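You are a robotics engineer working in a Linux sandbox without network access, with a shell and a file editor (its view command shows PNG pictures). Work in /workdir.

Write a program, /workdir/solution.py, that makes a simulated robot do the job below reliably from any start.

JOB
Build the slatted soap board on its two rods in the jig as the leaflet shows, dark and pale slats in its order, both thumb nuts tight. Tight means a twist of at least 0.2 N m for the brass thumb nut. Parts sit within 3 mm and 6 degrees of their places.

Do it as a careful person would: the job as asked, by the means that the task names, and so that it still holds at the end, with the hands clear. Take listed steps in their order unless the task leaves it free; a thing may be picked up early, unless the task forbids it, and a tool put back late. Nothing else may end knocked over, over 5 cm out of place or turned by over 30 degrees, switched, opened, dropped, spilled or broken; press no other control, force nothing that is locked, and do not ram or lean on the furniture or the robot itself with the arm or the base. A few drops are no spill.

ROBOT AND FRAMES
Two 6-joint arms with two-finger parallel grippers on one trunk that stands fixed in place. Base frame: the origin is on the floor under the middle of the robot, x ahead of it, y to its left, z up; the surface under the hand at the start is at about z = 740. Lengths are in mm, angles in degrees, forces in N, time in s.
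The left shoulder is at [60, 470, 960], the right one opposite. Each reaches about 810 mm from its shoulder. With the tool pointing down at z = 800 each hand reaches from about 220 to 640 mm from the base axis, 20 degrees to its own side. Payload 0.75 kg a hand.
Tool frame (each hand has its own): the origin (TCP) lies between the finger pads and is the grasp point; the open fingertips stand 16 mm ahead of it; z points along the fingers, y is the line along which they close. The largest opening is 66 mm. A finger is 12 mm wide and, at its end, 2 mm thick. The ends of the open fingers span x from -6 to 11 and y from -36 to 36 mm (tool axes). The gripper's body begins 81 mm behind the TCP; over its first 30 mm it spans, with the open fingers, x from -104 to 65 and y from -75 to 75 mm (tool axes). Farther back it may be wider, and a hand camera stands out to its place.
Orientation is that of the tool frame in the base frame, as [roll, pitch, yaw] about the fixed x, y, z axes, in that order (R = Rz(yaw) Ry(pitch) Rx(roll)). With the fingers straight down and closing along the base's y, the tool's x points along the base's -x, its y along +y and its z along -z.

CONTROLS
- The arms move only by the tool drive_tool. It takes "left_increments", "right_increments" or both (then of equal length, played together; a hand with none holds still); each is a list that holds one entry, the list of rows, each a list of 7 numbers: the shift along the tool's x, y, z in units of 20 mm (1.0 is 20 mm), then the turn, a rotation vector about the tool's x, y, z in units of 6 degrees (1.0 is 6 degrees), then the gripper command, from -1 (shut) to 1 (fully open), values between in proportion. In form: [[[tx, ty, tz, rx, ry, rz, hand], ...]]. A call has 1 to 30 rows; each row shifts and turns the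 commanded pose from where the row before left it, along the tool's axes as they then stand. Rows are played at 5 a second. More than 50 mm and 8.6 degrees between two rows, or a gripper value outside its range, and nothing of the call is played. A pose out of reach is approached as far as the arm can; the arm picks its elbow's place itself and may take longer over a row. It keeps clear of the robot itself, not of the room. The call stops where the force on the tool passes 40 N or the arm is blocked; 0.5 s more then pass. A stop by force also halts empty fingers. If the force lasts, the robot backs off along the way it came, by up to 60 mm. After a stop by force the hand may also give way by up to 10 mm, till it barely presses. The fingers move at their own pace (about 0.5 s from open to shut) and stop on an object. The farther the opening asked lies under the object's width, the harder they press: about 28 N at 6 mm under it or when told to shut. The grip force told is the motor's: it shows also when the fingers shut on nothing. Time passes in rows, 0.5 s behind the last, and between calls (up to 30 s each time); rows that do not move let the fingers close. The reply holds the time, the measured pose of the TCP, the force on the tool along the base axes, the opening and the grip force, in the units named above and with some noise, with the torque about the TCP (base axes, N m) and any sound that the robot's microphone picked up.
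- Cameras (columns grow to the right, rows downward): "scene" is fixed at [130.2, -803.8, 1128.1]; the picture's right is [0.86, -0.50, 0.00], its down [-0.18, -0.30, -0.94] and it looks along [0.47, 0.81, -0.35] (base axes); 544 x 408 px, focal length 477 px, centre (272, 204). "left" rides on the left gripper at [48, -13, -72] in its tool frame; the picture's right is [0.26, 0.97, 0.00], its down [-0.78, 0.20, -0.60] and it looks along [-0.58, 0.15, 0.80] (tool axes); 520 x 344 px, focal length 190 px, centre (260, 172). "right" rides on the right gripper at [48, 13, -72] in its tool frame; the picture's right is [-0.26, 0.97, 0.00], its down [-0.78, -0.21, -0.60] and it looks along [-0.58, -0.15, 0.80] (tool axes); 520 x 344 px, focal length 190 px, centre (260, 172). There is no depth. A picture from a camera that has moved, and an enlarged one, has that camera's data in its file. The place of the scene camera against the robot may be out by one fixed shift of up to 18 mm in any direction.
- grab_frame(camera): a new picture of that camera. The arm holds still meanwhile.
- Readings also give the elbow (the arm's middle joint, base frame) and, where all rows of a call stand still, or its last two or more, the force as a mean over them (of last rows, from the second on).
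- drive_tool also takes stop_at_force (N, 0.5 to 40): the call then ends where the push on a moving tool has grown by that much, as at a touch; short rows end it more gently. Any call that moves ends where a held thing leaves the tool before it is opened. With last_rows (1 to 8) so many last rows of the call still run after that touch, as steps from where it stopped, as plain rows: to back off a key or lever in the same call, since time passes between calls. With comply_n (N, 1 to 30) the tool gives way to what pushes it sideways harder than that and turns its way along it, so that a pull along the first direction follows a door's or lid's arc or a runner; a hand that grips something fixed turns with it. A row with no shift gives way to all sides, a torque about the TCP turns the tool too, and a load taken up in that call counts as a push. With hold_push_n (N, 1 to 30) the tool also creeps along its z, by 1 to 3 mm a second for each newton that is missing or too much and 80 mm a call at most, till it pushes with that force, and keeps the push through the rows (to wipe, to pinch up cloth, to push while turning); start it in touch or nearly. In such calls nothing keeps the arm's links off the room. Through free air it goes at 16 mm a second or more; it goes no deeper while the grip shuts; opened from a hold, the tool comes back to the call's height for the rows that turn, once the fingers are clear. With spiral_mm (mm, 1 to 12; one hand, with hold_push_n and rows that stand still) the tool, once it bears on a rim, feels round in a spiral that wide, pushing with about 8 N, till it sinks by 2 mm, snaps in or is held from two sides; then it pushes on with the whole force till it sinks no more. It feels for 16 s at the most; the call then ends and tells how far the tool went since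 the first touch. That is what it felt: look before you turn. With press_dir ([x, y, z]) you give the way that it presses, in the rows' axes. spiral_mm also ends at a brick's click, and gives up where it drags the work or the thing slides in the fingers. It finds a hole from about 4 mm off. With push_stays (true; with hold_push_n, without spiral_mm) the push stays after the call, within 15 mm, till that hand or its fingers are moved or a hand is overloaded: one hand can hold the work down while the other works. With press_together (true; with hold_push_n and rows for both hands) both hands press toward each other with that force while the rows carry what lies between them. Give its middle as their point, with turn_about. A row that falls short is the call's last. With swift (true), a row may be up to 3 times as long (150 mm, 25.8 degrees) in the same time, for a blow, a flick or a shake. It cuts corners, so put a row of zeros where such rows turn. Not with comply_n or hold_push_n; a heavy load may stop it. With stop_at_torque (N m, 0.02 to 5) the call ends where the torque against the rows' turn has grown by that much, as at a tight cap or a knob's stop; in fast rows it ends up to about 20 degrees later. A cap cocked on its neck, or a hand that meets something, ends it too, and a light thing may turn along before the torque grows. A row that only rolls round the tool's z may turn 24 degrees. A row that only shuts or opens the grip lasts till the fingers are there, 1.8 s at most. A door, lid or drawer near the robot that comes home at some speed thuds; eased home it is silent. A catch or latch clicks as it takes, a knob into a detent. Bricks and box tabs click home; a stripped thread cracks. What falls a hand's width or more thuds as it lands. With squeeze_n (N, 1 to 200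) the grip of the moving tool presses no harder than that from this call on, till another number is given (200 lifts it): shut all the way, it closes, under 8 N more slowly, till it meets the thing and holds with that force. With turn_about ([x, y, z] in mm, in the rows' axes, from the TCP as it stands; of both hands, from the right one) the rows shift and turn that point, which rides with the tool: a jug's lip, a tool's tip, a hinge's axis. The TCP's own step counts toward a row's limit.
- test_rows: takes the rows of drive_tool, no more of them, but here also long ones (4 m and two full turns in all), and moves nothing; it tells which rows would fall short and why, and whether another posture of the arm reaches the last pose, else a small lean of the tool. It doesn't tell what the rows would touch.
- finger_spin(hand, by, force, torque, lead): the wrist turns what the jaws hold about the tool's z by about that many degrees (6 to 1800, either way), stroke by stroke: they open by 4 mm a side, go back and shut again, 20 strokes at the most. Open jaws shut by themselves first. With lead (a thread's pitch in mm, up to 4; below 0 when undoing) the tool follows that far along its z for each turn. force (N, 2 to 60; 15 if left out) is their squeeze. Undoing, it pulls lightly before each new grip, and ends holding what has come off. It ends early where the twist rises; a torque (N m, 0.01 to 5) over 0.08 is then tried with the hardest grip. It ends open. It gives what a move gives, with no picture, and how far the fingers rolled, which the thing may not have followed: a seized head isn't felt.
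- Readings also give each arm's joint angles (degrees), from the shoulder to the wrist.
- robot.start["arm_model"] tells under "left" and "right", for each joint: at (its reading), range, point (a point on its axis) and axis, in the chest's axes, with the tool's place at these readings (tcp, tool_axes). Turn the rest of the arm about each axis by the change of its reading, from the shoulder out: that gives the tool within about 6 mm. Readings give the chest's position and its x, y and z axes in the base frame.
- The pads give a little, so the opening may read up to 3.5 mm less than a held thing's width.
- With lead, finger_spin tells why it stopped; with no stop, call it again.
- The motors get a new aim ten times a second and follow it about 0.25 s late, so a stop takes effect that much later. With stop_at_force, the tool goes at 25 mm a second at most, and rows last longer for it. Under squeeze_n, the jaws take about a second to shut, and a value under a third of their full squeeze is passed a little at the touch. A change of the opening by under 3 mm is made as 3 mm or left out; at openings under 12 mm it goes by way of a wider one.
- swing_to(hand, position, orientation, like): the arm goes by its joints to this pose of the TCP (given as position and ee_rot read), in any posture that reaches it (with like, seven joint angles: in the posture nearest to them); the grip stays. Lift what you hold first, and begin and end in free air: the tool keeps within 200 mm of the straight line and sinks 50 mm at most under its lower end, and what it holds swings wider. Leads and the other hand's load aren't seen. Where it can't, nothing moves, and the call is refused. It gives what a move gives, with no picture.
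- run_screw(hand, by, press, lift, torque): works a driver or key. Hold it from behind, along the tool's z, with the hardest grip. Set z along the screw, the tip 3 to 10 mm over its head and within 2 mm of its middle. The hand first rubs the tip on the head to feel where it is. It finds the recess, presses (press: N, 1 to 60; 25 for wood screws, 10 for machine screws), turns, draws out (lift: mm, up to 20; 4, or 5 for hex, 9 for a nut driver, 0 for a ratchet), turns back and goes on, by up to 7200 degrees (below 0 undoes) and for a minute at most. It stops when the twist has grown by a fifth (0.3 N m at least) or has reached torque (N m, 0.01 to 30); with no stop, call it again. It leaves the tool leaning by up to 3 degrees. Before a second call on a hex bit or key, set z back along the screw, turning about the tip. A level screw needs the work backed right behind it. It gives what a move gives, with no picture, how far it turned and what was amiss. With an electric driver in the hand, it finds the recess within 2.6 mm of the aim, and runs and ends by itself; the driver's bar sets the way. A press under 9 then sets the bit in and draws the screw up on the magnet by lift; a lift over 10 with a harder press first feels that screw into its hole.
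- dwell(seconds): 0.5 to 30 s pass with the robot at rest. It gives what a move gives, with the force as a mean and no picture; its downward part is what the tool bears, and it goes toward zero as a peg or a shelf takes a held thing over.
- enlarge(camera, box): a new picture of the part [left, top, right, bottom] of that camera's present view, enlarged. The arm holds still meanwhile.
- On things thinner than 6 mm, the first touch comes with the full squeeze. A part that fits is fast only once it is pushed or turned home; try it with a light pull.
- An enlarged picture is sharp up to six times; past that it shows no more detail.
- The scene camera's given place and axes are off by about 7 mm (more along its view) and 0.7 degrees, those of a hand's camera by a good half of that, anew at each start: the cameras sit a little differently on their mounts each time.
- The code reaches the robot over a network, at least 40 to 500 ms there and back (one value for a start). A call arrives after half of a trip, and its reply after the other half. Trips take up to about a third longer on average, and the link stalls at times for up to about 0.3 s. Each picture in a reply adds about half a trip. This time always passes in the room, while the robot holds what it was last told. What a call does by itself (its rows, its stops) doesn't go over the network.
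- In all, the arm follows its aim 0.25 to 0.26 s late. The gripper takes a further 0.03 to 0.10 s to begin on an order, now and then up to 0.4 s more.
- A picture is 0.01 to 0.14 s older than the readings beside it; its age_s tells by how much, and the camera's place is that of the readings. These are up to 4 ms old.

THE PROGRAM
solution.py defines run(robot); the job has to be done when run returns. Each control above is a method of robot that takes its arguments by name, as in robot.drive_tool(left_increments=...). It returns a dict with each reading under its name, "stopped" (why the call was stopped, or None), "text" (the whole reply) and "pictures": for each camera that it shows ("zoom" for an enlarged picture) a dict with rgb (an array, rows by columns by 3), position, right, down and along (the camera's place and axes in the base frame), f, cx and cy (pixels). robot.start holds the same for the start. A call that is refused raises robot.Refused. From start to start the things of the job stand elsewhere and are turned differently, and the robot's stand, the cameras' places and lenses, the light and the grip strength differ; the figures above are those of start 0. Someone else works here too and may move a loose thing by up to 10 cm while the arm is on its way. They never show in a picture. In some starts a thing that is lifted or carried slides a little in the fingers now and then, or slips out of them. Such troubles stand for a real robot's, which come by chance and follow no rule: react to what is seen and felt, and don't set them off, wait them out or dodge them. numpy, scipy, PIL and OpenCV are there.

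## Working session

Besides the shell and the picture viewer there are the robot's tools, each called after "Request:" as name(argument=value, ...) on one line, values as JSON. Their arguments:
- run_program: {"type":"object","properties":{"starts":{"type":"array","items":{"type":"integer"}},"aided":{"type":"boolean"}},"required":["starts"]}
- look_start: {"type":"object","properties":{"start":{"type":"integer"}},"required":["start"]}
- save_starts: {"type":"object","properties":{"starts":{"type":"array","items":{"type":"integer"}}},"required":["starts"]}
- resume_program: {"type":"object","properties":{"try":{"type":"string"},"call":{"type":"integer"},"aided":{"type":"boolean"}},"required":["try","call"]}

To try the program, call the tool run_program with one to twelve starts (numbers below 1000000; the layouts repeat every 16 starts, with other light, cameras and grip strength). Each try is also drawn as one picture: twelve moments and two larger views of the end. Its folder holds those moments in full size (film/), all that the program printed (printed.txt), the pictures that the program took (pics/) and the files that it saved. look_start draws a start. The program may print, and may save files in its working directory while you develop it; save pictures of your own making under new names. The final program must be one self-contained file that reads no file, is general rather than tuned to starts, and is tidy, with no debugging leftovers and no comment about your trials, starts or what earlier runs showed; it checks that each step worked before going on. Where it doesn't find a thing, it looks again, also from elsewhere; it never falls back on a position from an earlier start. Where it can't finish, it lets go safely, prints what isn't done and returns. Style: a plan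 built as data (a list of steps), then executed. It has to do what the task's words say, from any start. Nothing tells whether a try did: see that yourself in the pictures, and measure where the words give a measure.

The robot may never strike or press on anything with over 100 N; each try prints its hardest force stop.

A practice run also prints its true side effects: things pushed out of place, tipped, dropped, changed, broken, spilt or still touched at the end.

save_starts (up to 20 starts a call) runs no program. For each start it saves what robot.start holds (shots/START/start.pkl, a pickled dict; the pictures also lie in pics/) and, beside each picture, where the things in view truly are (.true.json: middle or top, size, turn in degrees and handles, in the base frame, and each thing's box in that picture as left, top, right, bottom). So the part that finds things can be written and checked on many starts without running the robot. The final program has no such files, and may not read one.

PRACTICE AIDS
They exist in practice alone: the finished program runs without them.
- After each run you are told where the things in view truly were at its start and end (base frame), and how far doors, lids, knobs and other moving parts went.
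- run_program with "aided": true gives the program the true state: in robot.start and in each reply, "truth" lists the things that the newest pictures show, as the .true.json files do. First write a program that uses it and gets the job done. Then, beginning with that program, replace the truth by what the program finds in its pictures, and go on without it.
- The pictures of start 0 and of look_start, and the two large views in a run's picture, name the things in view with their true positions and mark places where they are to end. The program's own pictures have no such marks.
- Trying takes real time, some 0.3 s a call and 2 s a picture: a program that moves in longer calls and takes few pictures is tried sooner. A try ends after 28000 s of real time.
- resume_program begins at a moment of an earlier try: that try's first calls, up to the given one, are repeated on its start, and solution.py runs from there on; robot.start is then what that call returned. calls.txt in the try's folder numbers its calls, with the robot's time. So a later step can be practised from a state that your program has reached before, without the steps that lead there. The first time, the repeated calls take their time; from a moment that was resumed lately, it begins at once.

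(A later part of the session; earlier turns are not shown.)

```bash
cd /workdir/runs; grep -v "CK\|swing" 020_start5/log.txt | awk '/STEP 17/{f=1} f' | cut -c1-170 | head -120
```

```text
674 #461 STEP 17 put a handle on both rods at 906 mm
674 #461 take handle right [-118.   21.  748.] tilt 24 cost 0.5
686 #467   close fit handle 0.96 [-118.3   20.8  747.5] lean 0
689 #469   settle 2 [ 0.2 -1.1 -0.2]
690 #470   held 17.2 [-0.3 -0.4 -0.7]
700 #478   pin left [0.4 0.6]
700 #478   grip handle 0.87 [-0.2 -0.1  0. ] [ 0.1 -0.9 -0.3] holes [[-20.8, -14.3, 10.6], [-20.2, -14.3, 13.2]]
703 #480   settle 2 [-0.6  0.  -0.8]
705 #483   grip handle 0.89 [-2.6 -0.9 -0.8] [-1.5  3.4  0.7] holes [[0.2, -2.2, -3.1], [-2.3, -2.2, -2.8]]
710 #486   settle 2 [ 0.1  0.2 -0.6]
711 #489   grip handle 0.89 [-1.8  0.4 -0.6] [ 0.7  3.2 -0.2] holes [[-0.4, -2.5, -2.9], [0.5, -2.5, -2.6]]
714 #491   settle 1 [ 0.2 -0.6 -0.9]
716 #494   grip handle 0.91 [-2.5  0.3 -1.3] [ 0.8  4.4 -0.1] holes [[-2.5, -1.9, -0.6], [-2.4, -1.9, -3.5]]
720 #496   settle 1 [-0.1 -0.7 -0.6]
721 #499   grip handle 0.82 [-0.2  0.1  0.6] [-0.2 -1.  -0.2] holes [[0.6, -0.9, -8.0], [1.0, -1.4, 6.6]]
726 #502   settle 3 [ 2.2 -0.8 -0.2]
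728 #505   grip handle 0.90 [ 0.4  0.3 -0.4] [0.7 0.2 0. ] holes [[1.3, -1.2, -5.2], [2.1, -1.2, -7.0]]
732 #512   rests handle True 0.95 [[0.7, -0.1, -0.6], [0.9, -0.1, -0.2]]
732 #512 STEP 18 put a thumb nut on the right rod
732 #512 take nut right [-178.  -25.  754.] tilt 38 cost 0.3
743 #518   close fit nut 0.94 [-177.2  -25.4  754.2] lean 0
745 #519   settle 1 [ 1.  -0.2  1. ]
746 #520   held 24.8 [ 0.4 -0.6  0.1]
749 #523   pin right [ 0.4 -0.5]
749 #523   grip nut 0.93 [-1.3  0.   0.5] [-0.4  1.1  0. ] holes [[6.4, -25.0, 8.8]]
753 #525   settle 2 [ 0.5 -0.6  0.8]
755 #527   grip nut 0.95 [-0.2 -0.2  1. ] [ 0.4 -2.1  0. ] holes [[0.5, -0.2, -0.3]]
758 #528   twist 45 False None F [10.5, 4.5, -3.0] T [0.12, 0.25, 0.14] open 24.5 off [ 0.1 -0.9  2.1]
761 #532   rests nut True 0.95 [[-0.3, 0.1, -0.6]]
761 #532 STEP 19 turn the thumb nut on the right rod tight
761 #532   strokes right 70 tilt 34
764 #535   rests nut True 0.82 [[0.1, -0.1, 1.0]]
771 #538   twist 70 False None F [12.1, 6.0, -4.2] T [-0.03, 0.38, 0.07] open 24.5 off [-0.9 -1.2 -1.4]
778 #540   twist 70 False None F [14.6, 8.1, -4.4] T [0.06, 0.23, 0.07] open 25.0 off [-0.9  0.2 -1.7]
785 #542   twist 70 False None F [11.8, 6.2, -3.2] T [0.01, 0.26, 0.04] open 24.8 off [-1.2 -0.9 -1.2]
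792 #544   twist 70 False None F [13.6, 6.8, -3.4] T [0.03, 0.21, 0.09] open 24.5 off [-0.5 -0.7 -0.7]
799 #546   twist 70 False None F [13.3, 7.5, -3.5] T [-0.04, 0.28, 0.09] open 25.0 off [-0.3 -0.1 -0.1]
806 #548   twist 70 False None F [12.8, 7.0, -2.7] T [-0.07, 0.34, 0.09] open 24.8 off [-0.  -0.9 -0.9]
813 #550   twist 70 False None F [10.2, 6.3, -3.7] T [0.03, 0.22, 0.04] open 24.5 off [-0.2 -0.7 -0.4]
820 #552   twist 70 False None F [13.4, 7.0, -5.3] T [0.01, 0.17, 0.04] open 25.0 off [-1.  -0.6 -0.6]
827 #554   twist 70 False None F [13.2, 7.1, -2.7] T [-0.02, 0.18, 0.11] open 24.8 off [-1.2 -1.1 -0.4]
834 #556   twist 70 False None F [12.0, 6.2, -3.9] T [0.07, 0.35, 0.07] open 24.5 off [ 0.2 -0.9 -0.5]
840 #558   twist 70 False None F [13.0, 6.3, -3.7] T [-0.08, 0.33, 0.09] open 25.0 off [-0.5 -1.6 -1.2]
848 #560   twist 70 False None F [13.7, 6.9, -2.0] T [-0.05, 0.31, 0.08] open 24.8 off [-0.4 -0.7 -1.3]
856 #562   twist 70 False None F [12.7, 6.1, -2.0] T [0.08, 0.27, 0.06] open 24.5 off [ 0.1 -1.3 -0. ]
864 #564   twist 70 False None F [12.0, 6.2, -5.1] T [0.0, 0.43, 0.08] open 25.0 off [-0.9 -1.7 -1.3]
871 #566   twist 70 False None F [13.6, 7.0, -4.6] T [-0.12, 0.28, 0.12] open 24.8 off [-0.7 -1.1 -0.5]
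878 #568   twist 70 False None F [11.6, 5.2, -3.4] T [-0.05, 0.33, 0.1] open 24.5 off [-0.2 -1.6 -0.4]
885 #570   twist 70 False None F [13.4, 7.0, -4.3] T [0.01, 0.24, 0.07] open 25.0 off [-0.5 -1.3 -0.8]
892 #572   twist 69 False None F [12.3, 6.6, -2.7] T [-0.06, 0.25, 0.09] open 24.8 off [-0.5 -1.8 -0.7]
899 #574   twist 70 False None F [12.2, 6.8, -3.2] T [0.02, 0.24, 0.09] open 24.5 off [ 0.1 -1.4 -0.9]
906 #576   twist 70 False None F [12.3, 6.9, -3.2] T [0.02, 0.25, 0.07] open 25.0 off [ 0.2 -1.9 -0.2]
913 #578   twist 70 False None F [12.4, 6.8, -4.8] T [-0.08, 0.28, 0.09] open 24.8 off [-0.3 -1.5  0.1]
920 #580   twist 70 False None F [10.8, 6.0, -4.0] T [0.01, 0.31, 0.08] open 24.8 off [-0.4 -2.3 -0.6]
927 #582   twist 69 False None F [11.2, 6.4, -2.9] T [-0.05, 0.32, 0.07] open 25.0 off [ 0.2 -1.5 -0.4]
935 #584   twist 70 False None F [12.9, 7.4, -3.5] T [0.04, 0.22, 0.1] open 24.5 off [ 0.8 -1.2  0.1]
942 #586   twist 69 False None F [12.5, 5.8, -3.0] T [0.03, 0.34, 0.15] open 24.8 off [ 0.4 -1.8  0.3]
950 #588   twist 69 False None F [12.0, 5.7, -3.2] T [0.02, 0.39, 0.33] open 24.5 off [ 0.4 -1.5  0.8]
956 #590   twist 19 True stopped in row 4 (right hand): the torque grew by the amount asked; the commanded pose is now the measured one F [-11.7, -3.3, -1.3] T [0.0, -0.2
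963 #593   twist 69 False None F [13.0, 5.5, -4.2] T [-0.07, 0.22, 0.17] open 25.0 off [ 0.1 -1.2 -1.7]
969 #595   twist 24 True stopped in row 5 (right hand): the torque grew by the amount asked; the commanded pose is now the measured one F [-10.1, -2.2, -0.9] T [-0.14, -0
976 #598   twist 68 False None F [13.7, 12.8, -4.1] T [0.03, 0.18, 0.12] open 22.2 off [-5.2  8.9 -1. ]
983 #600   twist 69 False None F [12.4, 6.5, -1.8] T [-0.11, 0.35, 0.14] open 24.5 off [ 0.3 -0.2 -1.5]
990 #602   twist 69 False None F [13.1, 7.5, -2.2] T [0.0, 0.24, 0.23] open 25.0 off [-0.6 -0.9 -1.6]
998 #604   twist 69 False None F [12.3, 6.1, -3.0] T [0.01, 0.16, 0.2] open 24.5 off [-0.2 -1.1 -1.8]
1003 #606   twist 14 True stopped in row 4 (right hand): the torque grew by the amount asked; the commanded pose is now the measured one F [-11.2, -3.0, -1.9] T [0.09, -0
1007 #609   twist 15 True stopped in row 4 (right hand): the torque grew by the amount asked; the commanded pose is now the measured one F [-11.6, -2.6, -2.0] T [0.07, -0
1011 #614   rests nut True 0.93 [[0.1, -1.0, -1.2]]
1011 #614 STEP 20 put a thumb nut on the left rod
1011 #614 take nut right [-181. -247.  755.] tilt 38 cost 0.6
1018 #617   close fit nut 0.87 [-180.9 -248.   753.8] lean 0
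1022 #619   settle 2 [-0.1  0.2 -1.2]
1023 #620   held 25.0 [ 0.1 -0.6 -0.8]
1030 #623   pin right [ 0.5 -0.3]
1030 #623   grip nut 0.99 [-0.   0.1  0.3] [-0.6  1.   0. ] holes [[8.3, -23.2, 11.5]]
1032 #624   settle 1 [-0.1 -0.5 -1.1]
1034 #626   grip nut 0.98 [-0.  -0.   0.1] [-0.2  1.3  0. ] holes [[0.7, 0.1, -0.7]]
1036 #627   twist 45 False None F [13.3, 10.1, -1.5] T [-0.01, 0.3, 0.12] open 24.5 off [ 2.3 -0.5  1.6]
1039 #631   rests nut True 0.88 [[-0.4, -0.7, 0.3]]
1039 #631 STEP 21 turn the thumb nut on the left rod tight
1039 #631   strokes left 50 tilt 42
1050 #637   rests nut True 0.87 [[-0.2, -0.0, -0.3]]
1056 #640   twist 49 False None F [-18.1, 13.9, -1.7] T [-0.19, -0.25, 0.2] open 24.5 off [0.7 0.9 1. ]
1062 #642   twist 50 False None F [-18.8, 12.9, -0.7] T [0.04, -0.23, 0.2] open 24.8 off [-0.3  0.1 -1.5]
1069 #644   twist 50 False None F [-19.0, 13.3, 1.2] T [0.09, -0.2, 0.2] open 25.0 off [-0.3  0.1 -2.1]
1074 #646   twist 49 False None F [-19.7, 13.7, -0.5] T [0.09, -0.29, 0.19] open 24.5 off [-0.3 -0.  -1.6]
1080 #648   twist 50 False None F [-19.9, 12.9, 0.4] T [0.07, -0.29, 0.22] open 24.8 off [-0.3 -0.5 -2. ]
1085 #650   twist 49 False None F [-18.4, 12.6, -0.2] T [0.09, -0.27, 0.22] open 25.0 off [-0.3 -0.6 -1.8]
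1092 #652   twist 49 False None F [-18.8, 12.6, -0.4] T [0.1, -0.22, 0.18] open 24.5 off [-1.1 -0.1 -1.9]
1097 #654   twist 50 False None F [-19.4, 13.7, -0.1] T [0.06, -0.21, 0.16] open 24.8 off [-0.6 -1.5 -2.6]
1102 #656   twist 50 False None F [-19.6, 11.7, 0.5] T [0.01, -0.24, 0.17] open 25.0 off [-1.4 -2.2 -2.8]
1108 #658   twist 50 False None F [-19.5, 13.2, -1.1] T [0.01, -0.32, 0.17] open 24.8 off [-0.4 -1.3 -2.4]
1113 #660   twist 50 False None F [-18.8, 13.0, 0.0] T [0.17, -0.21, 0.17] open 24.5 off [-0.7 -2.  -1.9]
1118 #662   twist 49 False None F [-19.1, 13.3, -0.9] T [0.03, -0.24, 0.17] open 25.0 off [-0.2 -1.4 -3.2]
1124 #664   twist 49 False None F [-19.9, 13.9, 0.2] T [-0.01, -0.23, 0.17] open 24.8 off [ 0.  -0.9 -3.4]
1129 #666   twist 50 False None F [-19.1, 12.7, 0.2] T [0.05, -0.21, 0.19] open 24.5 off [-0.4 -1.8 -3.1]
1134 #668   twist 50 False None F [-19.1, 14.1, 0.0] T [-0.25, -0.04, 0.17] open 24.8 off [-0.4 -2.8 -2.9]
1140 #670   twist 49 False None F [-20.7, 14.3, 0.6] T [0.1, -0.13, 0.16] open 25.0 off [ 0.3 -2.2 -2.3]
1145 #672   twist 49 False None F [-20.1, 13.3, -0.6] T [0.07, -0.26, 0.17] open 24.5 off [-0.7 -2.7 -3. ]
1150 #674   twist 50 False None F [-19.5, 13.5, -0.8] T [0.07, -0.21, 0.19] open 24.5 off [-0.9 -2.7 -2.3]
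1156 #676   twist 50 False None F [-21.0, 15.1, 0.3] T [-0.08, -0.22, 0.2] open 25.0 off [-0.2 -2.6 -3.7]
1162 #678   twist 49 False None F [-19.4, 13.4, 0.1] T [0.04, -0.23, 0.18] open 24.5 off [-0.9 -3.1 -3.4]
1168 #680   twist 50 False None F [-20.8, 14.3, 0.2] T [0.0, -0.16, 0.19] open 24.2 off [-0.4 -3.6 -3.3]
1175 #682   twist 50 False None F [-16.7, 11.2, 0.0] T [-0.01, -0.23, 0.19] open 24.5 off [-0.  -3.6 -3.7]
1181 #684   twist 49 False None F [-19.9, 12.4, 0.0] T [0.07, -0.26, 0.17] open 24.8 off [-0.7 -4.4 -2.8]
1186 #686   twist 49 False None F [-19.3, 13.2, -0.1] T [0.08, -0.22, 0.2] open 24.2 off [ 0.6 -3.6 -2.6]
1192 #688   twist 50 False None F [-19.0, 15.4, -0.4] T [-0.21, -0.09, 0.17] open 24.5 off [-0.6 -5.3 -2.8]
1198 #690   twist 49 False None F [-20.1, 13.6, -0.2] T [0.05, -0.22, 0.21] open 24.8 off [-0.9 -5.1 -3.1]
1203 #692   twist 49 False None F [-19.3, 12.4, 0.3] T [0.08, -0.26, 0.14] open 24.2 off [-1.1 -4.8 -3.3]
1209 #694   twist 49 False None F [-21.5, 15.0, 0.1] T [0.11, -0.17, 0.24] open 24.5 off [-0.9 -5.2 -3.6]
1215 #696   twist 50 False None F [-19.6, 13.8, 0.6] T [-0.24, -0.07, 0.2] open 24.8 off [-0.3 -5.7 -3.2]
1221 #698   twist 50 False None F [-20.7, 14.2, 0.6] T [0.02, -0.2, 0.17] open 24.2 off [ 0.9 -5.4 -3.2]
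1226 #700   twist 50 False None F [-21.7, 14.8, -0.4] T [-0.13, -0.08, 0.2] open 24.2 off [-1.3 -6.4 -3.1]
1232 #702   twist 50 False None F [-20.6, 14.8, -0.2] T [0.04, -0.16, 0.16] open 24.8 off [ 0.5 -6.  -3.2]
1238 #704   twist 50 False None F [-20.6, 15.8, 0.6] T [-0.21, 0.06, 0.19] open 24.2 off [ 1.3 -5.6 -2.3]
1247 #706   twist 49 False None F [-20.3, 14.6, 0.2] T [0.13, -0.14, 0.19] open 24.2 off [-0.4 -7.2 -3.4]
1254 #708   twist 49 False None F [-20.9, 14.9, -0.5] T [0.07, -0.18, 0.32] open 24.8 off [ 0.5 -6.7 -2.7]
1261 #710   twist 48 False None F [-20.3, 13.8, 0.1] T [-0.11, -0.05, 0.5] open 24.2 off [ 2.7 -7.1 -2.9]
1268 #712   twist 49 False None F [-19.5, 11.4, -0.1] T [-0.13, -0.28, 0.6] open 24.0 off [  0.4 -10.4  -2.4]
1276 #714   twist 45 True stopped in row 8 (left hand): the torque grew by the amount asked; the commanded pose is now the measured one F [18.0, -12.1, 3.3] T [0.18, 0.09
```

```bash
cd /workdir/runs; grep -v "CK\|swing" 020_start3/log.txt | awk '/STEP 17/{f=1} f' | cut -c1-220 | head -50
```

```text
652 #401 STEP 17 put a handle on both rods at 906 mm
652 #401 take handle right [-120.   -0.  748.] tilt 28 cost 0.4
665 #408   close fit handle 0.86 [-119.9    0.3  748.4] lean 0
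668 #409   settle 1 [ 0.2 -0.1 -0.2]
670 #410   held 17.3 [-0.1  0.5 -0.1]
680 #418   pin left [0.  0.8]
680 #418   grip handle 0.89 [-1.6 -1.5  5.7] [0.4 7.3 2.2] holes [[-14.4, -14.8, 29.7], [-20.9, -16.5, 4.7]]
685 #420   settle 2 [-0.9  0.3 -1.9]
687 #423   grip handle 0.96 [-4.   0.5 -1.3] [ 1.1  7.  -1.6] holes [[-3.7, -2.6, 5.4], [1.8, -3.0, -5.1]]
691 #425   settle 1 [ 0.5 -0.6  0.5]
693 #428   grip handle 1.00 [-3.4  0.1 -2.2] [ 0.7  6.9 -0.2] holes [[-1.3, -1.7, 4.1], [-2.1, -2.0, -6.8]]
697 #430   settle 1 [-0.1  0.8  1. ]
699 #432   grip handle 1.00 [-3.6 -0.1 -1.2] [-0.1  5.4  0.1] holes [[-2.3, -2.8, 0.9], [-2.6, -2.9, -4.9]]
703 #434   settle 1 [-0.9 -0.2 -1.6]
705 #436   grip handle 0.93 [-1.6  0.1 -0.2] [-0.   2.9 -0.5] holes [[0.0, -0.1, -0.3], [1.5, -0.1, 2.7]]
709 #438   settle 1 [0.7 0.6 0.5]
711 #440   grip handle 0.95 [-2.   0.4 -0.4] [0.6 3.6 0.1] holes [[-0.4, -0.3, -0.1], [-0.7, -0.3, -0.1]]
714 #442   settle 1 [ 0.4  0.4 -0.1]
716 #444   grip handle 0.93 [-2.1  0.2 -0.2] [ 0.1  3.3 -0.2] holes [[-0.2, -2.4, -0.5], [0.6, -2.4, 0.9]]
718 #445 !! put a handle on both rods at 906 mm: the handle does not go on the rod
753 #466 survey [0, 0, 2, 0] [('nu', 50, -314, 756), ('nu', -65, -230, 754)]
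753 #466 !! put a handle on both rods at 906 mm: no handle is to be had
777 #481 survey [0, 0, 2, 1] [('nu', 51, -314, 755), ('nu', -65, -230, 754), ('sp', -214, -373, 745)]
777 #481 !! put a handle on both rods at 906 mm: no handle is to be had
800 #496 survey [0, 0, 2, 1] [('nu', 51, -315, 754), ('nu', -65, -230, 755), ('sp', -213, -329, 750)]
800 #496 !! put a handle on both rods at 906 mm: no handle is to be had
823 #511 survey [0, 0, 2, 0] [('nu', 51, -314, 755), ('nu', -65, -230, 754)]
823 #511 !! put a handle on both rods at 906 mm: no handle is to be had
847 #526 survey [0, 0, 2, 1] [('nu', 51, -314, 755), ('nu', -65, -230, 755), ('sp', -212, -376, 750)]
847 #526 !! put a handle on both rods at 906 mm: no handle is to be had
870 #541 survey [0, 0, 2, 1] [('nu', 51, -315, 755), ('nu', -65, -230, 755), ('sp', -211, -328, 750)]
870 #541 !! put a handle on both rods at 906 mm: no handle is to be had
875 #542 !! Not done: put a handle on both rods at 906 mm; put a thumb nut on the right rod; turn the thumb nut on the right rod tight; put a thumb nut on the left rod; turn the thumb nut on the left rod tight; draw the 
875 #542 !! call 447 heard: thud
```

```bash
cd /workdir/runs; grep -v "CK\|swing" 020_start5/log.txt | awk '/#712/{f=1} f' | cut -c1-230 | sed 's/stopped in row/row/; s/the torque grew by the amount asked; the commanded pose is now the measured one/TQ/' | head -40; echo; for s in 0 8; do grep -v "CK\|swing" 020_start$s/log.txt | awk '/STEP 17/{f=1} f' | sed 's/stopped in row/row/; s/the torque grew by the amount asked; the commanded pose is now the measured one/TQ/' | cut -c1-170 | head -75; echo; done
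```

```text
1268 #712   twist 49 False None F [-19.5, 11.4, -0.1] T [-0.13, -0.28, 0.6] open 24.0 off [  0.4 -10.4  -2.4]
1276 #714   twist 45 True row 8 (left hand): TQ F [18.0, -12.1, 3.3] T [0.18, 0.09, -0.21] open 23.0 off [ -0.1 -12.6  -3.2]
1283 #717   twist 48 False None F [-19.1, 12.8, -0.3] T [0.06, -0.25, 0.49] open 24.8 off [ 1.2  1.1 -0.8]
1290 #719   twist 48 False None F [-19.1, 13.4, 0.5] T [-0.15, -0.1, 0.51] open 24.5 off [ 0.3  1.5 -0.9]
1296 #721   twist 49 False None F [-18.9, 13.2, 0.7] T [-0.17, -0.11, 0.3] open 24.5 off [-0.1  0.7 -1.2]
1303 #723   twist 48 False None F [-18.7, 13.2, -0.1] T [-0.21, -0.09, 0.36] open 25.0 off [ 0.1  1.1 -1.4]
1310 #725   twist 49 False None F [-20.0, 13.0, 0.3] T [0.03, -0.27, 0.39] open 25.0 off [ 0.2  0.6 -1.2]
1316 #727   twist 48 False None F [-18.6, 13.1, -0.2] T [-0.19, -0.12, 0.46] open 25.0 off [ 1.   1.7 -1.6]
1322 #729   twist 47 False None F [-19.4, 13.5, -0.1] T [-0.21, -0.12, 0.48] open 24.8 off [ 1.8  2.  -1.7]
1329 #731   twist 47 True row 8 (left hand): TQ F [18.8, -12.0, 5.5] T [0.25, 0.18, -0.33] open 24.5 off [ 2.2  0.9 -1.9]
1337 #734   twist 48 False None F [-17.4, 11.8, -0.3] T [-0.04, -0.16, 0.38] open 24.5 off [ 0.   0.7 -0.6]
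1344 #736   twist 48 False None F [-12.9, 9.2, -0.6] T [0.01, -0.19, 0.37] open 24.5 off [ 0.3  0.7 -1.3]
1350 #738   twist 48 False None F [-18.7, 13.1, -0.4] T [0.06, -0.29, 0.32] open 24.8 off [-0.2  0.5 -1.7]
1356 #740   twist 48 False None F [-19.4, 13.4, 0.4] T [-0.2, -0.16, 0.43] open 25.0 off [ 0.2  1.2 -1. ]
1363 #742   twist 48 False None F [-19.1, 13.5, -0.1] T [-0.18, -0.14, 0.45] open 25.0 off [ 0.6  0.7 -2. ]
1369 #744   twist 48 False None F [-19.1, 13.8, 0.8] T [0.05, -0.23, 0.39] open 25.0 off [ 1.2  0.3 -1.8]
1375 #746   twist 48 False None F [-19.1, 13.3, -0.7] T [-0.09, -0.09, 0.54] open 24.8 off [ 0.8  0.5 -2. ]
1382 #748   twist 48 False None F [-19.3, 12.9, -0.2] T [0.02, -0.2, 0.52] open 24.8 off [ 0.5 -0.6 -2.4]
1388 #750   twist 48 False None F [-19.0, 13.1, 1.0] T [-0.03, -0.26, 0.49] open 24.5 off [ 0.5  0.6 -2.5]
1395 #752   twist 49 False None F [-17.9, 12.9, -0.4] T [0.0, -0.28, 0.41] open 24.5 off [ 0.1 -0.5 -2.4]
1402 #754   twist 49 False None F [-19.6, 13.3, 0.1] T [-0.19, -0.09, 0.31] open 24.8 off [-0.2 -1.1 -2.6]
1409 #756   twist 49 False None F [-20.4, 14.3, 0.4] T [-0.16, -0.09, 0.4] open 25.0 off [-0.3 -0.4 -3. ]
1415 #758   twist 48 False None F [-19.0, 12.4, -0.4] T [-0.13, -0.24, 0.45] open 25.0 off [-0.6 -1.8 -3.3]
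1418 #760 !! turn the thumb nut on the left rod tight: the nut does not get tight
1418 #760   strokes left 50 tilt 42
1421 #763   rests nut True 0.92 [[0.1, 0.7, -1.0]]
1428 #766   twist 49 False None F [-16.5, 9.6, 0.1] T [0.08, -0.16, 0.4] open 25.0 off [ 2.1  0.3 -0.7]
1434 #768   twist 48 False None F [-20.2, 14.1, 0.1] T [-0.18, -0.09, 0.43] open 25.0 off [ 1.7  0.3 -1.5]
1440 #770   twist 48 False None F [-18.8, 14.2, -0.2] T [-0.15, -0.08, 0.52] open 25.0 off [ 1.1  0.2 -1.4]
1447 #772   twist 48 False None F [-20.3, 12.9, 0.5] T [-0.17, -0.06, 0.51] open 25.0 off [ 1.8 -0.  -1.6]
1453 #774   twist 48 False None F [-18.9, 13.6, -0.1] T [-0.01, -0.24, 0.47] open 24.8 off [ 1.1  0.4 -2.2]
1460 #776   twist 48 False None F [-19.7, 13.6, -0.3] T [0.04, -0.28, 0.51] open 24.8 off [ 0.8  1.2 -2. ]
1466 #778   twist 48 False None F [-19.4, 13.9, 0.9] T [-0.16, -0.14, 0.48] open 24.8 off [ 0.7  0.3 -2.1]
1473 #780   twist 48 False None F [-20.3, 14.6, 0.0] T [-0.22, -0.13, 0.53] open 24.8 off [ 1.1  0.  -2.3]
1479 #782   twist 47 False None F [-19.1, 12.5, 0.3] T [0.03, -0.22, 0.48] open 24.8 off [ 1.6  0.2 -2.8]
1486 #784   twist 48 False None F [-19.9, 14.2, 0.3] T [-0.19, -0.08, 0.54] open 24.8 off [ 1.   0.2 -3. ]
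1492 #786   twist 47 False None F [-20.1, 12.9, -0.6] T [-0.2, -0.1, 0.5] open 24.8 off [ 1.7  0.8 -2.4]
1503 #788   twist 48 True row 8 (left hand): TQ F [3.9, -2.7, -0.2] T [0.0, 0.23, -0.15] open 24.5 off [-2.1 -3.3 -3.5]
1510 #791   twist 48 False None F [-19.7, 11.7, 0.5] T [0.05, -0.2, 0.52] open 24.8 off [1.8 2.1 0.5]
1517 #793   twist 49 False None F [-20.7, 13.6, 0.2] T [-0.16, -0.07, 0.55] open 24.8 off [1.6 1.6 1.4]

730 #452 STEP 17 put a handle on both rods at 906 mm
730 #452 take handle right [-107.  -28.  749.] tilt 20 cost 0.6
749 #460   close fit handle 0.00 [-106.7  -27.9  748. ] lean 0
749 #460 !! put a handle on both rods at 906 mm: the handle is not where it was
772 #475 survey [0, 1, 2, 0] [('ha', -134, -121, 748), ('nu', -187, -309, 755), ('nu', -30, -298, 755)]
772 #475 take handle right [-134. -121.  748.] tilt 32 cost 0.3
777 #479   close fit handle 0.94 [-133.7 -121.   748.2] lean 0
780 #480   settle 1 [ 0.2 -0.9 -0.6]
781 #481   held 17.3 [-0.1 -0.  -0. ]
799 #491   pin left [0.6 0.4]
799 #491   grip handle 0.85 [-1.4 -0.7 -1. ] [-2.6 -0.1  0.2] holes [[-19.8, -13.6, 10.1], [-19.9, -13.6, 9.9]]
802 #492   settle 1 [-0.3  0.2  0. ]
804 #495   grip handle 0.95 [-1.1 -0.3 -0.2] [-0.6  1.4 -0. ] holes [[0.1, -1.5, -6.5], [1.6, -1.7, 0.7]]
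809 #498   settle 3 [ 0.7 -1.7  0.7]
811 #501   grip handle 0.96 [0.7 0.1 0. ] [ 0.1 -0.5 -0. ] holes [[0.6, -1.3, -8.3], [0.3, -1.3, -8.3]]
817 #508   rests handle True 0.91 [[1.1, -0.8, -1.0], [0.6, -0.8, 0.3]]
817 #508 STEP 18 put a thumb nut on the right rod
817 #508 take nut right [ -30. -298.  755.] tilt 38 cost 0.3
822 #511   close fit nut 0.95 [ -30.6 -298.3  753.8] lean 1
824 #512   settle 1 [-0.2 -0.7 -0.5]
826 #513   held 25.0 [-0.4  0.  -0.8]
829 #516   pin right [ 0.3 -0.3]
829 #516   grip nut 0.91 [-0.8 -0.1  0.4] [ 0.2 -1.7  0. ] holes [[7.0, -24.0, 8.5]]
835 #519   settle 3 [ 0.9 -1.  -0.6]
837 #521   grip nut 0.98 [-0.  -0.1  0.3] [ 0.3 -1.8  0. ] holes [[1.6, 0.2, -0.2]]
839 #522   twist 44 False None F [13.2, 5.2, -2.1] T [0.0, 0.34, 0.09] open 25.0 off [ 1.1 -0.4  1.6]
843 #526   rests nut False 0.54 [[-1.3, -1.4, 0.8]]
853 #532   rests nut True 0.91 [[0.5, 0.4, -1.3]]
853 #532 STEP 19 turn the thumb nut on the right rod tight
853 #532   strokes right 60 tilt 38
856 #535   rests nut True 0.75 [[1.6, -0.2, 0.7]]
864 #538   twist 60 False None F [13.6, 6.3, -0.7] T [0.02, 0.27, 0.12] open 25.0 off [ 0.6  0.5 -0.2]
872 #540   twist 59 False None F [14.0, 6.1, -2.9] T [0.01, 0.3, 0.11] open 25.0 off [ 0.5  0.4 -0.2]
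880 #542   twist 59 False None F [14.5, 5.9, -3.2] T [0.07, 0.23, 0.12] open 25.0 off [-0.1  0.4 -0.6]
887 #544   twist 59 False None F [14.9, 5.4, -3.0] T [0.05, 0.29, 0.09] open 25.0 off [ 0.4  0.1 -0.5]
894 #546   twist 59 False None F [8.5, 3.8, -3.7] T [0.04, 0.16, 0.12] open 25.0 off [-0.6  0.8 -0.6]
902 #548   twist 59 False None F [14.0, 5.4, -2.2] T [0.1, 0.25, 0.09] open 25.0 off [ 1.1  0.9 -0.2]
910 #550   twist 60 False None F [12.8, 4.5, -1.5] T [0.04, 0.4, 0.1] open 25.0 off [ 0.6  0.7 -0.5]
918 #552   twist 59 False None F [14.0, 5.3, -3.6] T [-0.01, 0.38, 0.12] open 25.0 off [ 0.8  1.5 -1.5]
925 #554   twist 59 False None F [13.3, 5.1, -4.4] T [0.02, 0.28, 0.09] open 25.0 off [ 1.5  1.6 -1.2]
932 #556   twist 59 False None F [13.4, 6.6, -4.9] T [-0.05, 0.23, 0.17] open 25.0 off [ 1.1  1.1 -1.4]
940 #558   twist 60 False None F [13.1, 4.9, -3.2] T [0.04, 0.31, 0.09] open 25.0 off [ 1.4  1.8 -2.2]
946 #560   twist 59 False None F [13.7, 4.8, -3.4] T [0.02, 0.24, 0.14] open 25.0 off [ 1.9  1.6 -2.5]
954 #562   twist 59 False None F [13.5, 5.1, -3.6] T [0.06, 0.31, 0.12] open 24.6 off [ 2.   1.7 -2.7]
961 #564   twist 59 False None F [12.8, 5.0, -1.8] T [0.03, 0.39, 0.11] open 24.6 off [ 2.   2.6 -2.2]
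968 #566   twist 59 False None F [13.7, 5.2, -4.8] T [0.02, 0.26, 0.11] open 24.6 off [ 1.7  2.9 -2.6]
976 #568   twist 59 False None F [13.4, 5.9, -4.6] T [0.02, 0.32, 0.14] open 24.3 off [ 2.   3.2 -2.5]
983 #570   twist 59 False None F [12.2, 4.4, -3.0] T [0.0, 0.37, 0.14] open 24.6 off [ 2.2  2.7 -2.5]
990 #572   twist 59 False None F [13.2, 4.2, -4.3] T [0.05, 0.36, 0.22] open 24.6 off [ 1.4  3.2 -3.1]
998 #574   twist 59 False None F [12.6, 3.4, -3.7] T [0.11, 0.47, 0.25] open 24.3 off [ 2.7  2.9 -3.3]
1005 #576   twist 59 False None F [13.0, 3.6, -3.2] T [0.13, 0.51, 0.33] open 24.3 off [ 2.1  3.4 -3. ]
1013 #578   twist 57 True row 9 (right hand): TQ F [-6.9, -3.0, -0.5] T [0.05, -0.26, -0.07] open 24.6 off [ 1.9  3.1 -3.4]
1020 #581   twist 59 False None F [15.3, 5.3, -3.7] T [0.12, 0.31, 0.11] open 24.6 off [-0.1  0.3  0.2]
1028 #583   twist 59 False None F [14.2, 6.0, -4.2] T [0.1, 0.29, 0.13] open 24.6 off [0.1 0.3 0.4]
1035 #585   twist 59 False None F [13.3, 5.8, -4.1] T [0.03, 0.32, 0.11] open 24.6 off [ 1.   0.8 -0.5]
1042 #587   twist 59 False None F [13.4, 5.2, -3.5] T [0.0, 0.36, 0.1] open 24.6 off [ 0.8  1.  -0.6]
1049 #589   twist 59 False None F [14.3, 6.1, -5.3] T [0.11, 0.22, 0.13] open 24.6 off [ 0.4  0.5 -0.8]
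1057 #591   twist 60 False None F [12.7, 4.3, -5.1] T [0.07, 0.4, 0.18] open 24.6 off [ 1.4  0.8 -0.7]
1065 #593   twist 59 False None F [13.6, 5.7, -3.6] T [0.06, 0.35, 0.14] open 24.6 off [ 0.5  1.1 -1.5]
1072 #595   twist 59 False None F [14.1, 5.5, -4.6] T [0.1, 0.31, 0.18] open 24.6 off [ 1.3  1.3 -2. ]
1080 #597   twist 59 False None F [13.6, 5.3, -4.2] T [0.08, 0.32, 0.29] open 24.6 off [ 1.2  1.5 -1.1]
1087 #599   twist 58 False None F [14.0, 5.4, -4.5] T [0.07, 0.27, 0.32] open 25.0 off [ 0.3  3.9 -1.2]
1094 #601   twist 58 False None F [14.1, 7.5, -4.2] T [0.06, 0.26, 0.11] open 22.7 off [-1.4  9.7 -0.2]
1101 #603   twist 58 False None F [12.2, 7.3, -2.4] T [0.06, 0.26, 0.11] open 22.7 off [-1.1  9.4 -0. ]
1109 #605   twist 58 False None F [14.7, 9.2, -5.0] T [0.01, 0.2, 0.02] open 22.1 off [-1.5 11.2 -0.7]
1116 #607   twist 58 False None F [13.2, 8.5, -5.7] T [0.02, 0.25, 0.19] open 22.1 off [-1.8 10.9 -0.7]
1124 #609   twist 58 False None F [13.4, 7.6, -3.4] T [0.03, 0.25, 0.15] open 22.1 off [-1.4 10.8 -1.1]
1131 #611   twist 58 False None F [13.4, 6.2, -3.7] T [0.1, 0.24, 0.24] open 23.4 off [-0.2  7.6 -1.8]
1139 #613   twist 59 False None F [13.0, 6.2, -3.6] T [0.01, 0.3, 0.24] open 23.0 off [ 0.1  9.1 -1.7]
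1146 #615   twist 58 False None F [12.9, 7.4, -2.9] T [0.0, 0.28, 0.24] open 23.0 off [-0.1  8.3 -1.6]
1154 #617   twist 42 True row 7 (right hand): TQ F [-9.9, -2.4, -1.8] T [-0.03, -0.3, -0.22] open 22.7 off [-2.2  9.9 -2. ]
1161 #620   twist 59 False None F [12.7, 5.3, -2.5] T [0.06, 0.3, 0.22] open 25.0 off [0.3 1.3 0.7]
1168 #622   twist 59 False None F [14.1, 5.5, -4.4] T [0.01, 0.28, 0.26] open 25.0 off [-0.5  1.1  0.5]
1176 #624   twist 59 False None F [13.9, 6.0, -2.8] T [0.05, 0.28, 0.24] open 25.0 off [-0.5  1.7  1. ]
1183 #626   twist 59 False None F [13.6, 5.2, -3.6] T [0.05, 0.24, 0.14] open 25.0 off [0.8 2.2 0.4]

672 #438 STEP 17 put a handle on both rods at 906 mm
672 #438 take handle right [-120.    0.  748.] tilt 40 cost 0.5
684 #445   close fit handle 0.87 [-120.3   -0.5  748. ] lean 0
686 #446   settle 1 [0.9 0.1 0.4]
688 #447   held 17.2 [-0.3 -0.5 -0.1]
698 #455   pin left [0.2 0.5]
698 #455   grip handle 0.86 [0.1 0.6 0.3] [ 1.6 -0.2  0.1] holes [[-20.7, -13.1, 10.7], [-20.1, -13.1, 11.8]]
702 #457   settle 2 [-0.1 -0.4 -0.5]
704 #460   grip handle 0.89 [-3.1 -0.  -0.9] [-0.4  3.7 -0. ] holes [[-0.3, -2.7, -2.1], [-0.1, -2.7, -1.8]]
710 #464   settle 3 [ 0.8 -2.8 -1.5]
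712 #467   grip handle 0.88 [-0.4  0.7  1.8] [ 0.7  0.6 -0.5] holes [[-0.2, -1.8, -2.5], [2.8, -2.1, 7.5]]
719 #471   settle 3 [-0.8  0.9 -0.1]
720 #474   grip handle 0.86 [-2.9 -0.9 -2.2] [-1.4  5.4  0.4] holes [[0.5, -0.5, 2.6], [-1.1, -0.6, -2.3]]
724 #476   settle 1 [-0.4  0.2  0.7]
726 #478   grip handle 0.82 [ 1.8 -0.6  0.9] [-0.9 -2.8 -0.2] holes [[1.6, 4.4, -8.3], [1.3, 3.1, 13.8]]
731 #481   settle 2 [ 0.4  0.1 -0.7]
733 #484   grip handle 0.97 [-4.   0.1 -2. ] [0.3 6.3 0.3] holes [[1.2, -2.3, 1.9], [-0.1, -2.5, -6.5]]
738 #487   settle 2 [-0.3  0.2  1. ]
740 #489   grip handle 0.84 [0.6 0.1 0.7] [-0.1 -1.7 -0.1] holes [[-0.2, -0.6, -9.4], [0.2, -1.4, 8.2]]
745 #492   settle 3 [ 1.4 -0.6  1.9]
747 #494   grip handle 0.94 [-0.6  0.  -0.8] [-0.1  2.2 -0. ] holes [[0.6, -1.5, -5.3], [1.3, -1.7, -13.8]]
752 #501   rests handle True 0.86 [[0.7, 0.7, -2.8], [1.0, 0.7, 0.8]]
752 #501 STEP 18 put a thumb nut on the right rod
752 #501 take nut right [ 128. -191.  754.] tilt 38 cost 0.4
761 #506   close fit nut 0.91 [ 128.1 -190.8  754.7] lean 0
764 #507   settle 1 [0.9 0.3 0.8]
765 #508   held 25.0 [-0.2  0.4  0.6]
773 #513   pin right [0.5 0. ]
773 #513   grip nut 0.92 [-0.1 -0.1  1. ] [ 0.3 -2.   0. ] holes [[2.9, -24.9, 11.3]]
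779 #516   settle 3 [ 0.4  0.1 -0.4]
780 #518   grip nut 0.98 [-0.  -0.2  0.5] [ 0.4 -2.1  0. ] holes [[0.8, -0.1, -0.1]]
784 #519   twist 45 False None F [15.3, 5.8, -1.4] T [0.03, 0.31, 0.11] open 25.0 off [ 0.2 -0.2  1.8]
787 #523   rests nut True 0.92 [[0.8, 0.2, -1.0]]
787 #523 STEP 19 turn the thumb nut on the right rod tight
787 #523   strokes right 60 tilt 42
791 #526   rests nut True 0.83 [[0.6, -0.5, 1.8]]
798 #529   twist 60 False None F [13.2, 4.5, -0.3] T [0.07, 0.33, 0.09] open 24.6 off [0.3 0.  0.2]
805 #531   twist 60 False None F [13.8, 5.2, -3.4] T [0.0, 0.26, 0.08] open 24.6 off [-0.7  0.2  0.2]
811 #533   twist 60 False None F [14.4, 4.4, -3.7] T [-0.01, 0.31, 0.09] open 24.6 off [-0.5  0.2 -0.2]
818 #535   twist 60 False None F [13.1, 4.9, -2.1] T [0.05, 0.21, 0.15] open 24.6 off [-0.4 -0.2 -0.1]
825 #537   twist 60 False None F [15.7, 5.7, -3.5] T [0.08, 0.22, 0.11] open 24.6 off [-0.8 -0.  -0.5]
832 #539   twist 60 False None F [13.8, 4.6, -3.5] T [-0.02, 0.24, 0.13] open 24.6 off [-1.2 -0.3  0.1]
839 #541   twist 60 False None F [13.7, 5.1, -2.8] T [0.02, 0.29, 0.12] open 24.6 off [-1.1  0.2 -0.1]
846 #543   twist 60 False None F [13.9, 5.6, -3.3] T [0.03, 0.22, 0.12] open 24.6 off [-0.9 -0.1  0.1]
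854 #545   twist 60 False None F [13.6, 4.5, -2.5] T [0.04, 0.29, 0.1] open 24.6 off [-0.6 -0.3  0.4]
861 #547   twist 60 False None F [13.2, 5.2, -2.4] T [0.06, 0.26, 0.12] open 24.6 off [-1.  -0.1  0.3]
868 #549   twist 60 False None F [13.6, 5.0, -3.3] T [-0.01, 0.27, 0.12] open 24.6 off [-1.5 -0.4  0.4]
876 #551   twist 60 False None F [13.7, 5.1, -2.0] T [0.06, 0.32, 0.11] open 24.6 off [-0.8 -0.9  0.5]
883 #553   twist 60 False None F [15.8, 5.8, -3.0] T [0.02, 0.28, 0.13] open 24.6 off [-1.  -0.5  0.6]
891 #555   twist 60 False None F [14.3, 4.7, -2.6] T [0.03, 0.34, 0.1] open 24.6 off [-1.3 -1.1  0.8]
898 #557   twist 60 False None F [9.6, 4.2, -3.8] T [0.08, 0.2, 0.14] open 24.6 off [-1.9 -1.4  0.2]
905 #559   twist 60 False None F [14.2, 4.5, -3.1] T [0.07, 0.33, 0.14] open 24.6 off [-1.9 -1.2  1.1]
912 #561   twist 60 False None F [14.5, 5.2, -2.4] T [-0.01, 0.31, 0.14] open 24.6 off [-2.1 -1.   1.5]
919 #563   twist 60 False None F [14.5, 5.6, -3.4] T [0.1, 0.22, 0.12] open 24.6 off [-2.6 -1.2  1.3]
926 #565   twist 59 False None F [15.4, 5.7, -4.2] T [0.13, 0.27, 0.12] open 24.6 off [-3.6 -1.1  1.4]
934 #567   twist 60 False None F [14.3, 4.8, -2.5] T [0.18, 0.29, 0.13] open 24.6 off [-3.  -1.4  1.8]
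940 #569   twist 60 False None F [12.7, 4.5, -3.0] T [0.06, 0.3, 0.1] open 24.6 off [-3.2 -1.3  2. ]
948 #571   twist 60 False None F [12.7, 4.4, -3.0] T [0.06, 0.22, 0.1] open 24.6 off [-3.9 -1.5  2.1]
955 #573   twist 60 False None F [14.6, 6.2, -3.8] T [0.1, 0.24, 0.14] open 24.6 off [-3.5 -1.4  2.6]
961 #575   twist 60 False None F [13.2, 5.4, -3.0] T [0.12, 0.33, 0.1] open 24.6 off [-4.2 -1.7  2.2]
968 #577   twist 60 False None F [13.5, 4.5, -3.6] T [0.13, 0.39, 0.15] open 24.6 off [-4.  -1.9  3.1]
975 #579   twist 60 False None F [13.2, 5.0, -3.5] T [0.09, 0.36, 0.15] open 24.6 off [-5.1 -1.6  2.5]
982 #581   twist 60 False None F [12.7, 4.6, -1.7] T [0.17, 0.37, 0.11] open 24.6 off [-3.9 -1.6  3. ]
990 #583   twist 60 False None F [13.4, 6.5, -1.9] T [0.09, 0.35, 0.19] open 24.6 off [-4.7 -2.   3.2]
998 #585   twist 60 False None F [8.6, 3.2, -3.2] T [0.07, 0.23, 0.12] open 24.6 off [-5.8 -2.1  3.1]
1005 #587   twist 59 False None F [15.1, 6.7, -3.2] T [-0.17, 0.23, 0.27] open 24.6 off [-5.5 -2.3  3.1]
1012 #589   twist 59 False None F [12.9, 4.6, -2.5] T [-0.03, 0.22, 0.17] open 24.6 off [-4.4 -5.3  3.3]
1024 #594 !! turn the thumb nut on the right rod tight: the right arm was stopped: row 8 (right hand): the held thing left the tool; the commanded pose is now the measure
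1053 #613 survey [0, 0, 1, 0] [('nu', -173, -86, 755)]
1053 #613   strokes right 60 tilt 34
1057 #616   rests nut True 0.92 [[-0.5, -0.9, 0.8]]
1065 #619   twist 59 False None F [-16.3, -14.5, 0.0] T [0.16, -0.15, 0.41] open 24.6 off [ 3.  -4.9 -0.5]
1072 #621   twist 59 False None F [-16.0, -15.5, -0.5] T [0.19, -0.19, 0.48] open 24.6 off [ 2.4 -3.   0.4]
1078 #623   twist 59 False None F [-16.5, -14.1, 0.1] T [0.12, -0.25, 0.36] open 24.6 off [ 2.4 -4.5 -0.2]
1085 #625   twist 59 False None F [-16.3, -14.7, 0.7] T [0.11, -0.26, 0.35] open 24.6 off [ 2.1 -4.2 -0. ]
```

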